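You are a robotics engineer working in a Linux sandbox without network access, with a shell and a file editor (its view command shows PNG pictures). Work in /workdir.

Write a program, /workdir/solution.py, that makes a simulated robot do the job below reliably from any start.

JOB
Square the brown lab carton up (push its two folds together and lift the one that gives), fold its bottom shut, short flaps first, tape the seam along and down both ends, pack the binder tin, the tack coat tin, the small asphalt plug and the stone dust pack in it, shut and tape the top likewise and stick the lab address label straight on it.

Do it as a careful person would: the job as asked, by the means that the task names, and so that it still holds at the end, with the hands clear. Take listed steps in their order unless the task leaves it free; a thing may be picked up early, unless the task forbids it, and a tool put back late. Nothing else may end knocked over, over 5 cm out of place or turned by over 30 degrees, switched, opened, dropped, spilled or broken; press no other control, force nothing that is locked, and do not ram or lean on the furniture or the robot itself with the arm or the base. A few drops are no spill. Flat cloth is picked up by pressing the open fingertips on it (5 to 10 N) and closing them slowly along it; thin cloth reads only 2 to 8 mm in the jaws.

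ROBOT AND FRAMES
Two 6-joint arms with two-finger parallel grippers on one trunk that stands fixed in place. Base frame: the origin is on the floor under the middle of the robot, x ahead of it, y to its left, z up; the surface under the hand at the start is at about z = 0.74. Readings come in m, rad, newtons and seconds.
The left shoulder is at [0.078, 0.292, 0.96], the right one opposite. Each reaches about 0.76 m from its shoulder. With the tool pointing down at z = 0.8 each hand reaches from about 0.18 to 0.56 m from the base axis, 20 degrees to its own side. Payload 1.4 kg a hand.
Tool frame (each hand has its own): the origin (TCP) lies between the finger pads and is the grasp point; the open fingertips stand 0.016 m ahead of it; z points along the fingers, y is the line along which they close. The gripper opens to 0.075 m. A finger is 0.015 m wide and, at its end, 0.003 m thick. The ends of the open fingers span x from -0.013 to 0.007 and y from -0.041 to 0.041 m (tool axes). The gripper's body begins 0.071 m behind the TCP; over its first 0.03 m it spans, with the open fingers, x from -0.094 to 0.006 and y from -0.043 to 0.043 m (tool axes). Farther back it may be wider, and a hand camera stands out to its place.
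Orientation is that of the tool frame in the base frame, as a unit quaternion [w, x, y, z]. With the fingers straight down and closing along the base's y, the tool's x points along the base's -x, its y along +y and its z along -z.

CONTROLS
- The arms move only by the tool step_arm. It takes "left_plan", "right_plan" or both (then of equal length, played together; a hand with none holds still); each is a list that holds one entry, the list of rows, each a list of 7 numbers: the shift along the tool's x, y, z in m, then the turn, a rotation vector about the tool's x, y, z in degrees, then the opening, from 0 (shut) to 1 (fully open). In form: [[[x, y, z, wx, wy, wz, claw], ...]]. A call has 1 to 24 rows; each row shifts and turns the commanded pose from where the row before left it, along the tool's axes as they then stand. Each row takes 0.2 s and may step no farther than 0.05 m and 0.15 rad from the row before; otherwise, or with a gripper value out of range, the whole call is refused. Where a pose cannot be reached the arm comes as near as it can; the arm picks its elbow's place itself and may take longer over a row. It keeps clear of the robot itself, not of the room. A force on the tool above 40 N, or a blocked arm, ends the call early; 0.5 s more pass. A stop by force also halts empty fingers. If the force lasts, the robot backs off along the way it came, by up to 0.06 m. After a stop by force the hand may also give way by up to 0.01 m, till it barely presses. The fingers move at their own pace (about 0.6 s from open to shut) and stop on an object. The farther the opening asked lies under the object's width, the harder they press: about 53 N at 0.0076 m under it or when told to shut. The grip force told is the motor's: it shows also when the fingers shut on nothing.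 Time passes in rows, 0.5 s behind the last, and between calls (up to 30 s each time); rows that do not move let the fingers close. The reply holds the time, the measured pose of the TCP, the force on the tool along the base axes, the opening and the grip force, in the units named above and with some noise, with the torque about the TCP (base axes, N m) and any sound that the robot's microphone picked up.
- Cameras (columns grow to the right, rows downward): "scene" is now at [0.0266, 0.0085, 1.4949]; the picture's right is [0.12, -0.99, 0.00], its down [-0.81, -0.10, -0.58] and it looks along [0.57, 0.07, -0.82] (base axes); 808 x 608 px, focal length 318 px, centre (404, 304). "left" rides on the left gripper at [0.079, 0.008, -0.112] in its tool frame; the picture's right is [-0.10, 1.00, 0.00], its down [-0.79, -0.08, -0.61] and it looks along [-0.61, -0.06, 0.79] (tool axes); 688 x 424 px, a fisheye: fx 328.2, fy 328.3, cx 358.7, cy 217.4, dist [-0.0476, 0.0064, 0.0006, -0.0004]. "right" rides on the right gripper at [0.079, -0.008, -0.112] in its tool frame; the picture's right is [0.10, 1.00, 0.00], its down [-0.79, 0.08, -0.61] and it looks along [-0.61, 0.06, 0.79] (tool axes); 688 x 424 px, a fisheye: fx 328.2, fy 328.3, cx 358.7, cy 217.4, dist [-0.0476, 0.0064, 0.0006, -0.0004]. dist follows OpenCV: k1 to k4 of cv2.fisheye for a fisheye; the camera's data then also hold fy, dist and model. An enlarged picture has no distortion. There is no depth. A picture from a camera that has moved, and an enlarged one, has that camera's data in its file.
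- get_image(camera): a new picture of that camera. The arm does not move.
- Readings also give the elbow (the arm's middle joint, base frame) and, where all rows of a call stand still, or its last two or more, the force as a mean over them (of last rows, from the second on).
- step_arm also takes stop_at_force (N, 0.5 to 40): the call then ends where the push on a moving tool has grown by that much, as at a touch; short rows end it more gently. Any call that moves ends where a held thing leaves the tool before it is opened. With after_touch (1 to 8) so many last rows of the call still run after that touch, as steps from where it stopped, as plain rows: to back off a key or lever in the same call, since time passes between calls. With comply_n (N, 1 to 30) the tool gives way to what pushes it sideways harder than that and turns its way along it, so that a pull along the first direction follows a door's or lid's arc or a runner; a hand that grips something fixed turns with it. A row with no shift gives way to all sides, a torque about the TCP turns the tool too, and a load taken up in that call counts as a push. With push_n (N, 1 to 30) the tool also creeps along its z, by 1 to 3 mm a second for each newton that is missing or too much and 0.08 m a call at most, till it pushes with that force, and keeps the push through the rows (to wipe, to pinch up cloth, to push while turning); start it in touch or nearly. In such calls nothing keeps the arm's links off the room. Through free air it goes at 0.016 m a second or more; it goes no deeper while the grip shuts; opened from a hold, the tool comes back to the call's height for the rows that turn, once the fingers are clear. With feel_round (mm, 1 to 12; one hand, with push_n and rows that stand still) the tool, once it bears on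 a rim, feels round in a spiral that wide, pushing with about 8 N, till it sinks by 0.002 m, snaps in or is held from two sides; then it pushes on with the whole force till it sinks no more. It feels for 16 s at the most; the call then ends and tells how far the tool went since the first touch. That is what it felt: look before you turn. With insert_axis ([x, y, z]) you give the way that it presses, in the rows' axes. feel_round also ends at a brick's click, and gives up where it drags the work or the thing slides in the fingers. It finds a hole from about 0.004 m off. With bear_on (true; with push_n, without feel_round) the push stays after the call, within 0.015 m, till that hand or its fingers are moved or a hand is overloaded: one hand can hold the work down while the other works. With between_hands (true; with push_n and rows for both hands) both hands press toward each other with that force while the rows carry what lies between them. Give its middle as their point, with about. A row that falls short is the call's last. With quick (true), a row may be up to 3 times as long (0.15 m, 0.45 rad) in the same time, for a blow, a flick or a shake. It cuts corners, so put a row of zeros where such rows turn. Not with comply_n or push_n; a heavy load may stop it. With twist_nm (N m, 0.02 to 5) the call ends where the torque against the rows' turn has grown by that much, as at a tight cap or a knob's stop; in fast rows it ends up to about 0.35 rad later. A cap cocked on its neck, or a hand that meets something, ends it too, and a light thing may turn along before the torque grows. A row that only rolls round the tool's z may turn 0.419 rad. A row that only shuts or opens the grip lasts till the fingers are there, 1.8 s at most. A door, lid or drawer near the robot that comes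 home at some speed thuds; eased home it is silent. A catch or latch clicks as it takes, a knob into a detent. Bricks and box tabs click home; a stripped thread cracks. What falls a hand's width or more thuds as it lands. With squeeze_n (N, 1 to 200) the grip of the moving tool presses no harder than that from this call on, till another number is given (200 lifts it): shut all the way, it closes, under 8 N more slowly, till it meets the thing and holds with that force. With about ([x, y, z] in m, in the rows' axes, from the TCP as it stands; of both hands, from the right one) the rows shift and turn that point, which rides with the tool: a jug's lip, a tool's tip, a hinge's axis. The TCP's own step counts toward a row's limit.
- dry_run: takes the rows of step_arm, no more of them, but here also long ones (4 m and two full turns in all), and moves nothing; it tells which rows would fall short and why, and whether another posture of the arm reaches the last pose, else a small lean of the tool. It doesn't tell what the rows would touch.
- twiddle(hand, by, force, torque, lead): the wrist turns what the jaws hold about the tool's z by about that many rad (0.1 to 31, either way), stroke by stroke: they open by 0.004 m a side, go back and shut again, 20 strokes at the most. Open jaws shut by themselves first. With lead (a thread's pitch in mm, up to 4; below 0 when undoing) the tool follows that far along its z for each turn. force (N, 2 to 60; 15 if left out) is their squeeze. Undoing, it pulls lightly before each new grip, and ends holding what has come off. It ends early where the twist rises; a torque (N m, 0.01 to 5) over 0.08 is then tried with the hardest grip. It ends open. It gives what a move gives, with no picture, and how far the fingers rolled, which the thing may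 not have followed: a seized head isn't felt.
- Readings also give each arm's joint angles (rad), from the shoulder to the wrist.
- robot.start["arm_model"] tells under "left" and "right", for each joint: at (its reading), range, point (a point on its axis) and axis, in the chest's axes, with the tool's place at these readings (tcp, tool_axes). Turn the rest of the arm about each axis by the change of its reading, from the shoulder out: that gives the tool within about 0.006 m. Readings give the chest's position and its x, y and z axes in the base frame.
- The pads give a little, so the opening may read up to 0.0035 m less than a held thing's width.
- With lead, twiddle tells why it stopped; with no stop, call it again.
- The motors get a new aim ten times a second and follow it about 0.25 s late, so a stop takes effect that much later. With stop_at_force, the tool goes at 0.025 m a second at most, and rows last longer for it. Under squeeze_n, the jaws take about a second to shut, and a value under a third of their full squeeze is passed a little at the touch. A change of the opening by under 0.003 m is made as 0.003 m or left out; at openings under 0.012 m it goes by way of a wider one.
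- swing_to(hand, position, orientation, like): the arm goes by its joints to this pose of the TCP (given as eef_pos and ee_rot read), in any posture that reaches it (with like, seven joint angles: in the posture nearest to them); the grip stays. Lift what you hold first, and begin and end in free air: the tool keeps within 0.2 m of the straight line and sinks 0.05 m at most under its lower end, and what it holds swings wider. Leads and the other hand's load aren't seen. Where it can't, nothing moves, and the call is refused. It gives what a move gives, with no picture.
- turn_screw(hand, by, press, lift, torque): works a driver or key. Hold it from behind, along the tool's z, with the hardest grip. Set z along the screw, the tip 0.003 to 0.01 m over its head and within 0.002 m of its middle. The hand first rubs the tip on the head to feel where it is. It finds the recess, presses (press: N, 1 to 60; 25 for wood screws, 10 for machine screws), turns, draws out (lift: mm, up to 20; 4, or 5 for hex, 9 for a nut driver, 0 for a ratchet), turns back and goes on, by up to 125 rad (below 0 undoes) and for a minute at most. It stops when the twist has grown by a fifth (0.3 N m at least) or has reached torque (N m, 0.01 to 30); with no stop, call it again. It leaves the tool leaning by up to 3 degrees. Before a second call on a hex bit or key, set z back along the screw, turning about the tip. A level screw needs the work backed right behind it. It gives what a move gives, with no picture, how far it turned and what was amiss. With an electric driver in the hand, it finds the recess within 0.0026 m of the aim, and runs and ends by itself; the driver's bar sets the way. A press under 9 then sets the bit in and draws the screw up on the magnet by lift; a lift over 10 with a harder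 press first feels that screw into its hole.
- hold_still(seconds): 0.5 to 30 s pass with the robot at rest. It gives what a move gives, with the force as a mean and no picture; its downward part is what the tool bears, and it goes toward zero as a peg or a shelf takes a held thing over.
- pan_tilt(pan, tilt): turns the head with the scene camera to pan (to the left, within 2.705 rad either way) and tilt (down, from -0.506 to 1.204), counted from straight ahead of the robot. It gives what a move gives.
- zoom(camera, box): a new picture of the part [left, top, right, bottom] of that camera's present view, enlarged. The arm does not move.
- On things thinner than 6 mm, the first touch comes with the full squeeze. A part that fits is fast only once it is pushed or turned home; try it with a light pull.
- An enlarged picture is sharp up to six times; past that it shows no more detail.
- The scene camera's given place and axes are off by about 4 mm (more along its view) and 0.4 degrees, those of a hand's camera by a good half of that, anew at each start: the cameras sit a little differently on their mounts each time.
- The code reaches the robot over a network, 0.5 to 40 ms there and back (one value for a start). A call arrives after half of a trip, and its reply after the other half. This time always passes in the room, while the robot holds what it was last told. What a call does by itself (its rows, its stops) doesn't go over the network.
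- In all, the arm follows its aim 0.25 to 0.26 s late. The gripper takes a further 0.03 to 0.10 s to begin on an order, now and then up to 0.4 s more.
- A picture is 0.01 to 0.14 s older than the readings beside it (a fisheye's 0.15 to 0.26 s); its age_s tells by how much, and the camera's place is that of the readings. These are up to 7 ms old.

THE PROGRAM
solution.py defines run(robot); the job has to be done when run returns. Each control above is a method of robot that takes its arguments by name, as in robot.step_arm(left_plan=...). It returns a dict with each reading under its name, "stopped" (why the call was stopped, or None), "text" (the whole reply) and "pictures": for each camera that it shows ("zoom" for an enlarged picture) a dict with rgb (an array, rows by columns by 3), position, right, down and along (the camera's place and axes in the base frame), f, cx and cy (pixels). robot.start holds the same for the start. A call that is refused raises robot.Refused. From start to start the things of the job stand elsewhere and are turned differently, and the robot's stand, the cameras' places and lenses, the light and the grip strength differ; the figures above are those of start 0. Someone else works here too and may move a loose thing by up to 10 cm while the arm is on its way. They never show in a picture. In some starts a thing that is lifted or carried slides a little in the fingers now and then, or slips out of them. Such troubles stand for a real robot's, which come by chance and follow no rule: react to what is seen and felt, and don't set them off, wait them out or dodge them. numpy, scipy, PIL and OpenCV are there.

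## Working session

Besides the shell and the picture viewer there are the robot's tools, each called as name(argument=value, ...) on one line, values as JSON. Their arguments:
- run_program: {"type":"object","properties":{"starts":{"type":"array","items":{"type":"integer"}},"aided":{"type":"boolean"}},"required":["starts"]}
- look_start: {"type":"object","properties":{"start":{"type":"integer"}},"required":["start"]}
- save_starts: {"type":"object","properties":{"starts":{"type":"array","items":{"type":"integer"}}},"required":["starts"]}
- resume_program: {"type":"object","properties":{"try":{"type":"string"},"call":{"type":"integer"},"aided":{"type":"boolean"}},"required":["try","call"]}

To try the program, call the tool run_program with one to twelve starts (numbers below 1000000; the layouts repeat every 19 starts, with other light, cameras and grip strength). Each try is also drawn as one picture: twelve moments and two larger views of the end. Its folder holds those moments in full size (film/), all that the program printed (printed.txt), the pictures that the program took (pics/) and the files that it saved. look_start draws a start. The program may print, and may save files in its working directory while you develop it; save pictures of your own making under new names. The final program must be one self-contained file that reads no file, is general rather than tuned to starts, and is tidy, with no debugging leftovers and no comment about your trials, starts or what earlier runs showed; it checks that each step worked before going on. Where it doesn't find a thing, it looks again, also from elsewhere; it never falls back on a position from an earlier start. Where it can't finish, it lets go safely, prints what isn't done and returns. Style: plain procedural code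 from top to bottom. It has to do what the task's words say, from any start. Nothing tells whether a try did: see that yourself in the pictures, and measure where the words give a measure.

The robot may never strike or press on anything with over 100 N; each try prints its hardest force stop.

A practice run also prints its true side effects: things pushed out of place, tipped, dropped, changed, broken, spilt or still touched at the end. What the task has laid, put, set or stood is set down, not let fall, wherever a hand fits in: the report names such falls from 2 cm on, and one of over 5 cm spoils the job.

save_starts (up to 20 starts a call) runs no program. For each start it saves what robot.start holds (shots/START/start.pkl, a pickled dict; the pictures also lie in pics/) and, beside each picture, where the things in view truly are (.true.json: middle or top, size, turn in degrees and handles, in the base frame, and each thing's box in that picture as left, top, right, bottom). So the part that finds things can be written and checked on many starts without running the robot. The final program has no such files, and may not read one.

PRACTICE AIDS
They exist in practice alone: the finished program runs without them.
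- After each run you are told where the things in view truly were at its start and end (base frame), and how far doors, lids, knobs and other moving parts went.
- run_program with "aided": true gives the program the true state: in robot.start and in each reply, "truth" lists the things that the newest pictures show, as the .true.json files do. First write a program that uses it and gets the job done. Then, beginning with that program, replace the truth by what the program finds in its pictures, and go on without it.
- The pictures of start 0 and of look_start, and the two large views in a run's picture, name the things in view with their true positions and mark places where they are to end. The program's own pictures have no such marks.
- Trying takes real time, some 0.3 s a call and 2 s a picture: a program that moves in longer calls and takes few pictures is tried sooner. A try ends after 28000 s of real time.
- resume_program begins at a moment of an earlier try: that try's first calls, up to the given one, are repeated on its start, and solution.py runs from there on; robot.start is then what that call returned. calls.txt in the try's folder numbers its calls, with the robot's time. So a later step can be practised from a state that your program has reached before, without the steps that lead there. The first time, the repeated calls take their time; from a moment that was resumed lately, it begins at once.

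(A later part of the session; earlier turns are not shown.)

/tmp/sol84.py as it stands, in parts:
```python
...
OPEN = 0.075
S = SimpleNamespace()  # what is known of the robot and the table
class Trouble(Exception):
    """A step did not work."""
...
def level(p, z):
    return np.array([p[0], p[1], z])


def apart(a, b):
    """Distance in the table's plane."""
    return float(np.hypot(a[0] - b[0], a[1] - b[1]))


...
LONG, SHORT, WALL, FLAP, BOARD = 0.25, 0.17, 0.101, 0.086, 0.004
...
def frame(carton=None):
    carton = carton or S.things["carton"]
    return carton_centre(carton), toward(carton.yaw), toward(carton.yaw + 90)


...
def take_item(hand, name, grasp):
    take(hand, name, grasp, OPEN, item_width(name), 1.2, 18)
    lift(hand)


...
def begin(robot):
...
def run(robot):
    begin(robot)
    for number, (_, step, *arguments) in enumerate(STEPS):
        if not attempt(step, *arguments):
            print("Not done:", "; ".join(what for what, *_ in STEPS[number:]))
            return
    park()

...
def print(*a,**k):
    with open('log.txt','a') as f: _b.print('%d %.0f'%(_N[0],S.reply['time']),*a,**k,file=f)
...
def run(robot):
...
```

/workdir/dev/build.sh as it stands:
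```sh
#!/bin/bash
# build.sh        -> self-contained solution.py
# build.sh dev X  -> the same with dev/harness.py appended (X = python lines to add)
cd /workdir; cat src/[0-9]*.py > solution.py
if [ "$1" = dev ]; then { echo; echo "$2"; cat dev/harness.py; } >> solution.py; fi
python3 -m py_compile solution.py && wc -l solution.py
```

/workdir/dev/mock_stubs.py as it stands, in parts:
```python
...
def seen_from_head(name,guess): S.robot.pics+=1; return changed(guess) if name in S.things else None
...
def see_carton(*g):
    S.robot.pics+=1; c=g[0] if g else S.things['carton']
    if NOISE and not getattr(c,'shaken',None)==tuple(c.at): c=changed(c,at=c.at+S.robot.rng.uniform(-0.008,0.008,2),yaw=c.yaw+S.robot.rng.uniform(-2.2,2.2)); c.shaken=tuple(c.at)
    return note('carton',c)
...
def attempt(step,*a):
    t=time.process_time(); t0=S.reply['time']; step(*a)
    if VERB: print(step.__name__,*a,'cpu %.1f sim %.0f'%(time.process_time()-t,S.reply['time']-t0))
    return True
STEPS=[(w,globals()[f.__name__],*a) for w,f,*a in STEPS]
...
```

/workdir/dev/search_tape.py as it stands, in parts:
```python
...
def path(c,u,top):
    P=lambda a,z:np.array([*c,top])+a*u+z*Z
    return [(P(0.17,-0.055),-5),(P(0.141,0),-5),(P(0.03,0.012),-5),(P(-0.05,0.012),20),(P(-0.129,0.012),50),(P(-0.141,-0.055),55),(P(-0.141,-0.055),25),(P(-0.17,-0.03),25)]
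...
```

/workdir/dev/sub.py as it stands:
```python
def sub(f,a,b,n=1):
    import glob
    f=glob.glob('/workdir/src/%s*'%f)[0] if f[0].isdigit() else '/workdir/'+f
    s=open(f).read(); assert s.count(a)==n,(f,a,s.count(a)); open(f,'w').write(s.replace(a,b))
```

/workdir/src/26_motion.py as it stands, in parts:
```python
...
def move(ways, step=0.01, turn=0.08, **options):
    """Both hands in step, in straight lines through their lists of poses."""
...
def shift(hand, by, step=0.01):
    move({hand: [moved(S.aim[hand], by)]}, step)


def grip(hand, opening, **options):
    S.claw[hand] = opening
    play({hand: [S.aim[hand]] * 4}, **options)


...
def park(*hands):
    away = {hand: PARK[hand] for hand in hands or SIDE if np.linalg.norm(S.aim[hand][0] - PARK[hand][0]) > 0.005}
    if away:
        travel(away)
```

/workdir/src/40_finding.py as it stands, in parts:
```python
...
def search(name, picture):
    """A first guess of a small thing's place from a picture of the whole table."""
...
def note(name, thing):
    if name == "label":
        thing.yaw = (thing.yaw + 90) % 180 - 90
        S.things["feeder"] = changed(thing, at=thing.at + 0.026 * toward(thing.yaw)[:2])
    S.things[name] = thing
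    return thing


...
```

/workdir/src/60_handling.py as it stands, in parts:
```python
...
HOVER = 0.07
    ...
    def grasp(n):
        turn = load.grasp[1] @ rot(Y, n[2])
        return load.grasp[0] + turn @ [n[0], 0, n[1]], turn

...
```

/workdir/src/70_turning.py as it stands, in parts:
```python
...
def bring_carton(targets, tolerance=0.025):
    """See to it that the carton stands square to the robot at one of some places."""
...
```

```bash
cd /workdir; cat > /tmp/e.py <<'EOF'
import sys; sys.path.insert(0,'dev')
from sub import sub
sub('80','''def pack(name):
    """The right hand takes a thing from straight above; one that lies too far for that is brought nearer first."""
    bring_carton(work_places)
    for _ in range(3):''','''def gone_in(name):
    """Whether a thing has left the fingers over the carton and is not to be seen beside it."""
    centre, u, v = frame()
    way = level(S.things[name].at - centre[:2], 0) if name in S.things else np.zeros(3)
    if abs(way @ u) > LONG / 2 or abs(way @ v) > SHORT / 2:
        return False
    S.things.pop(name, None)
    if thing := seen_from_head(name, search(name, S.overview)):
        note(name, thing)
    return not thing


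def pack(name):
    """The right hand takes a thing from straight above; one that lies too far for that is brought nearer first."""
    bring_carton(work_places)
    if gone_in(name):
        return
    for _ in range(3):''')
sub('80','''    take_item("right", name, grasp)
    see_carton()
    over''','''    carton = see_carton()
    take_item("right", name, grasp)
    over''')
sub('80','''    move({"right": [*down[-2::-1], over]}, 0.015)
''','''    move({"right": [*down[-2::-1], over]}, 0.015)
    park()
    if apart(see_carton().at, carton.at) > 0.02:
        raise Trouble("the carton has moved under the hand")
''')
sub('90','''four times at most."""
    for _ in range(4):''','''six times at most."""
    for _ in range(6):''')
sub('90','''def run(robot):
    begin(robot)
    for number, (_, step, *arguments) in enumerate(STEPS):
        if not attempt(step, *arguments):
            print("Not done:", "; ".join(what for what, *_ in STEPS[number:]))
            return
    park()''','''def run(robot):
    begin(robot)
    undone = [what for what, *_ in STEPS]
    for what, step, *arguments in STEPS:
        if attempt(step, *arguments):
            undone.remove(what)
        elif step is not stick_label:
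            break
    attempt(let_go)
    if undone:
        print("Not done:", "; ".join(undone))''')
sub('60','''# ---------------------------------------------------------------- the tape gun's places
''','''def let_go():
    """At the very end: what a hand still holds is set down where it is, and the arms go clear."""
    for hand, load in S.held.items():
        if load and load.name != "label":
            with suppress(Trouble):
                move({hand: [(level(S.aim[hand][0], load.grasp[0][2] - 0.005), S.aim[hand][1])]}, 0.005, stop_at_force=15)
            S.held[hand] = None
            grip(hand, OPEN)
            shift(hand, HOVER * Z)
    park()


# ---------------------------------------------------------------- the tape gun's places
''')
EOF
python3 /tmp/e.py; cat dev/mock_stubs.py dev/mockall.sh; sed -i 's/^exec(inspect.getsource(between_arms).*$/exec(inspect.getsource(whole_arm).replace("whole_arm","raw_arm").replace("command(hand, aim)","aim")); exec(inspect.getsource(between_arms).replace("between_arms","raw_arms").replace("whole_arm","raw_arm"))/' dev/mock2.py; time dev/mockall.sh
```

```text
def survey(): park()
def seen_from_head(name,guess): S.robot.pics+=1; return changed(guess) if name in S.things else None
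def aimed(*a): return None
def match(v,c,pf,start,*a): return SimpleNamespace(share=1,numbers=start)
def spot(hand,name): S.robot.pics+=1; return S.things[name]
def see_carton(*g):
    S.robot.pics+=1; c=g[0] if g else S.things['carton']
    if NOISE and not getattr(c,'shaken',None)==tuple(c.at): c=changed(c,at=c.at+S.robot.rng.uniform(-0.008,0.008,2),yaw=c.yaw+S.robot.rng.uniform(-2.2,2.2)); c.shaken=tuple(c.at)
    return note('carton',c)
def regauge_gun(): S.robot.pics+=1
_pb=press_between
def press_between(poses,force): _pb(poses,0 if force<14 else force)
_clasp=clasp
def check_load(hand): pass
_take=take
def take(hand,name,grasp,opening,size,*a):
    S.robot.between=lambda h: size if h==hand else 0.0
    _take(hand,name,grasp,opening,size,*a)
_put=put_down
def put_down(hand,t): _put(hand,t); S.robot.between=lambda h:0.0
_Trouble=Trouble
SOFT=('missed','not between','did not stick','not cut','far enough')
import re as _re
def soften(fname):
    import inspect
    src=inspect.getsource(globals()[fname])
    for w in SOFT: src=_re.sub(r'raise Trouble\(f?"[^"]*%s[^"]*"\)'%w,'pass',src)
    exec(compile(src,'/src/'+fname,'exec'),globals())
for n_ in('break_folds','carry_carton','tape_seam','fold_short_flaps'): soften(n_)
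_choose=choose
def choose(options,measure,what,enough=0.012,least=0.0):
    o,free=roomiest(options,measure,enough)
    if free<min(enough,0.008) or VERB or 'left wall' in what and NOISE: print('   choose',what,round(free*1000),brief(o) if VERB or 'left wall' in what else '')
    if free<least: raise Trouble('no room to '+what)
    return o
VERB='-v' in sys.argv
def brief(o):
    if isinstance(o,SimpleNamespace): return '(%.2f %.2f %.0f)'%(*o.at[:2],o.yaw)
    if isinstance(o,np.ndarray): return str(o.round(3)) if o.ndim==1 else 'z'+str(o[:,2].round(2))
    if isinstance(o,(tuple,list)): return '['+' '.join(map(brief,o))+']'
    return str(o)
def attempt(step,*a):
    t=time.process_time(); t0=S.reply['time']; step(*a)
    if VERB: print(step.__name__,*a,'cpu %.1f sim %.0f'%(time.process_time()-t,S.reply['time']-t0))
    return True
STEPS=[(w,globals()[f.__name__],*a) for w,f,*a in STEPS]
_lower=lower
def lower(hand,goal,opening): _lower(hand,goal,opening); S.robot.between=lambda h:0.0
#!/bin/bash
cd /workdir
(python3 dev/mock2.py $@ 0 1 2 3 4 5 6 7 8 > /tmp/m1.txt 2>&1 & python3 dev/mock2.py $@ 9 10 11 12 13 14 15 16 17 18 > /tmp/m2.txt 2>&1; wait); cat /tmp/m1.txt /tmp/m2.txt | grep -v '^  *File\|^     \|^$' | cut -c1-330
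== 0: t=1128 calls=471 pics=106 cpu=19.7 take_gun/take right gun -0; move_item/drag_item right small asphalt plug 2; take_item/take right binder tin 1; take_item/take right tack coat tin 1; take_item/take right stone dust pack -3; take_item/lift right limit 1; take_item/take left stone dust pack 2; stick_label/take_label left la
== 1: t=1100 calls=457 pics=105 cpu=18.9 take_gun/take right gun -0; take_item/take left stone dust pack -4; take_item/take right tack coat tin 2; take_item/take right stone dust pack 3; take_item/take right binder tin 0; move_item/drag_item left stone dust pack -8; stick_label/take_label left label 1
== 2: t=1083 calls=448 pics=102 cpu=17.9 take_gun/take right gun 1; take_item/take left stone dust pack 0; take_item/take right tack coat tin 0; take_item/take right stone dust pack -0; take_item/take right small asphalt plug 0; take_item/take right binder tin 0; stick_label/take_label left label 0
== 3: t=1088 calls=451 pics=103 cpu=18.4 take_gun/take right gun 0; take_item/take left stone dust pack 1; take_item/take right tack coat tin 2; take_item/take right stone dust pack -0; take_item/take right binder tin 0; stick_label/take_label left label 1
== 4: t=1090 calls=453 pics=103 cpu=17.5 take_gun/take right gun -0; take_item/take right small asphalt plug 0; take_item/take right stone dust pack -1; take_item/take right binder tin 0; stick_label/take_label left label 1
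== 5: t=1063 calls=436 pics=100 cpu=16.3 take_gun/take right gun 0; take_item/take right binder tin 0; take_item/take right tack coat tin 1; take_item/take right stone dust pack -2; take_item/lift right limit 1; take_item/take left stone dust pack 0; stick_label/take_label left label 0
== 6: t=1101 calls=456 pics=103 cpu=17.5 take_gun/take right gun -0; take_item/take left stone dust pack 2; take_item/take right small asphalt plug 0; take_item/take right stone dust pack -1; take_item/take right binder tin 0; stick_label/take_label left label 1
== 7: t=1120 calls=463 pics=104 cpu=20.4 take_gun/take right gun -0; bring_carton/carry_carton left feeder 1; take_item/take left binder tin 1; take_item/take left stone dust pack 3; take_item/take right tack coat tin 1; take_item/take right small asphalt plug 2; take_item/take right stone dust pack -1; take_item/take right bind
== 8: t=1110 calls=464 pics=103 cpu=18.5 take_gun/take right gun 0; take_item/take left stone dust pack 0; take_item/take right tack coat tin 1; take_item/take right small asphalt plug 1; take_item/take right stone dust pack -1; take_item/take right binder tin 0; stick_label/take_label left feeder 0; stick_label/take_label left 
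== 9: t=1088 calls=452 pics=103 cpu=18.9 take_gun/take right gun -0; take_item/take left stone dust pack 1; take_item/take right tack coat tin 1; take_item/take right stone dust pack -1; take_item/take right binder tin 0; take_item/lift right limit 3; stick_label/take_label left label -0
== 10: t=1090 calls=448 pics=102 cpu=18.9 take_gun/take right gun 1; take_item/take right binder tin 0; take_item/take right tack coat tin 2; take_item/take right small asphalt plug 1; take_item/take right stone dust pack -1; take_item/take left binder tin 2; take_item/take left stone dust pack -0; stick_label/take_label left la
== 11: t=1081 calls=448 pics=103 cpu=16.8 take_gun/take right gun 0; take_item/take left stone dust pack -1; take_item/take right stone dust pack -2; take_item/take right binder tin 0; take_item/lift right limit -3; pack right limit 2; stick_label/take_label left label -0
== 12: t=1098 calls=456 pics=104 cpu=18.6 take_gun/take right gun -0; take_item/take right binder tin 0; take_item/take right small asphalt plug 0; take_item/take right stone dust pack -0; take_item/lift right limit 1; take_item/take left stone dust pack -0; move_item/drag_item left stone dust pack -12; stick_label/take_label le
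== 13: t=1088 calls=451 pics=102 cpu=17.8 take_gun/take right gun 1; take_item/take right binder tin 0; take_item/take right tack coat tin 1; take_item/take right small asphalt plug 0; take_item/take right stone dust pack -0; take_item/take left stone dust pack 2; stick_label/take_label left label 0
   choose carry the carton 6 
   choose carry the carton 5 
== 14: t=1108 calls=458 pics=103 cpu=20.2 take_gun/take right gun 0; take_item/take right binder tin 0; take_item/take right tack coat tin 1; take_item/take right stone dust pack -0; stick_label/take_label left label 1
== 15: t=1108 calls=459 pics=105 cpu=17.0 take_gun/take right gun 0; take_item/take left stone dust pack -1; take_item/take right tack coat tin 1; take_item/take right stone dust pack -0; take_item/take right binder tin 0; move_item/drag_item left feeder -11; move_item/drag_item left stone dust pack -8; stick_label/take_label le
== 16: t=1084 calls=452 pics=103 cpu=17.0 take_gun/take right gun -0; take_item/take left binder tin 2; take_item/take right stone dust pack -1; take_item/take right binder tin 0; stick_label/take_label left label 1
   choose carry the carton 6 
== 17: t=1084 calls=440 pics=101 cpu=20.7 take_gun/take right gun -0; bring_carton/carry_carton left feeder -0; take_item/take left stone dust pack -1; move_item/put_down left label 3; take_item/take right small asphalt plug 0; take_item/take right stone dust pack -1; take_item/take right binder tin 0; stick_label/take_label lef
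== 18: t=1078 calls=439 pics=100 cpu=19.5 take_gun/take right gun 0; take_item/take right binder tin 0; take_item/take right small asphalt plug 0; take_item/take right stone dust pack -0; take_item/take left stone dust pack 2; stick_label/take_label left label 0
real	3m23.758s
user	5m48.861s
sys	0m3.553s
```

```bash
cd /workdir; dev/build.sh dev "TRACE=('lay_label','take_label'); TAILS=1"
```

```text
2282 solution.py
```

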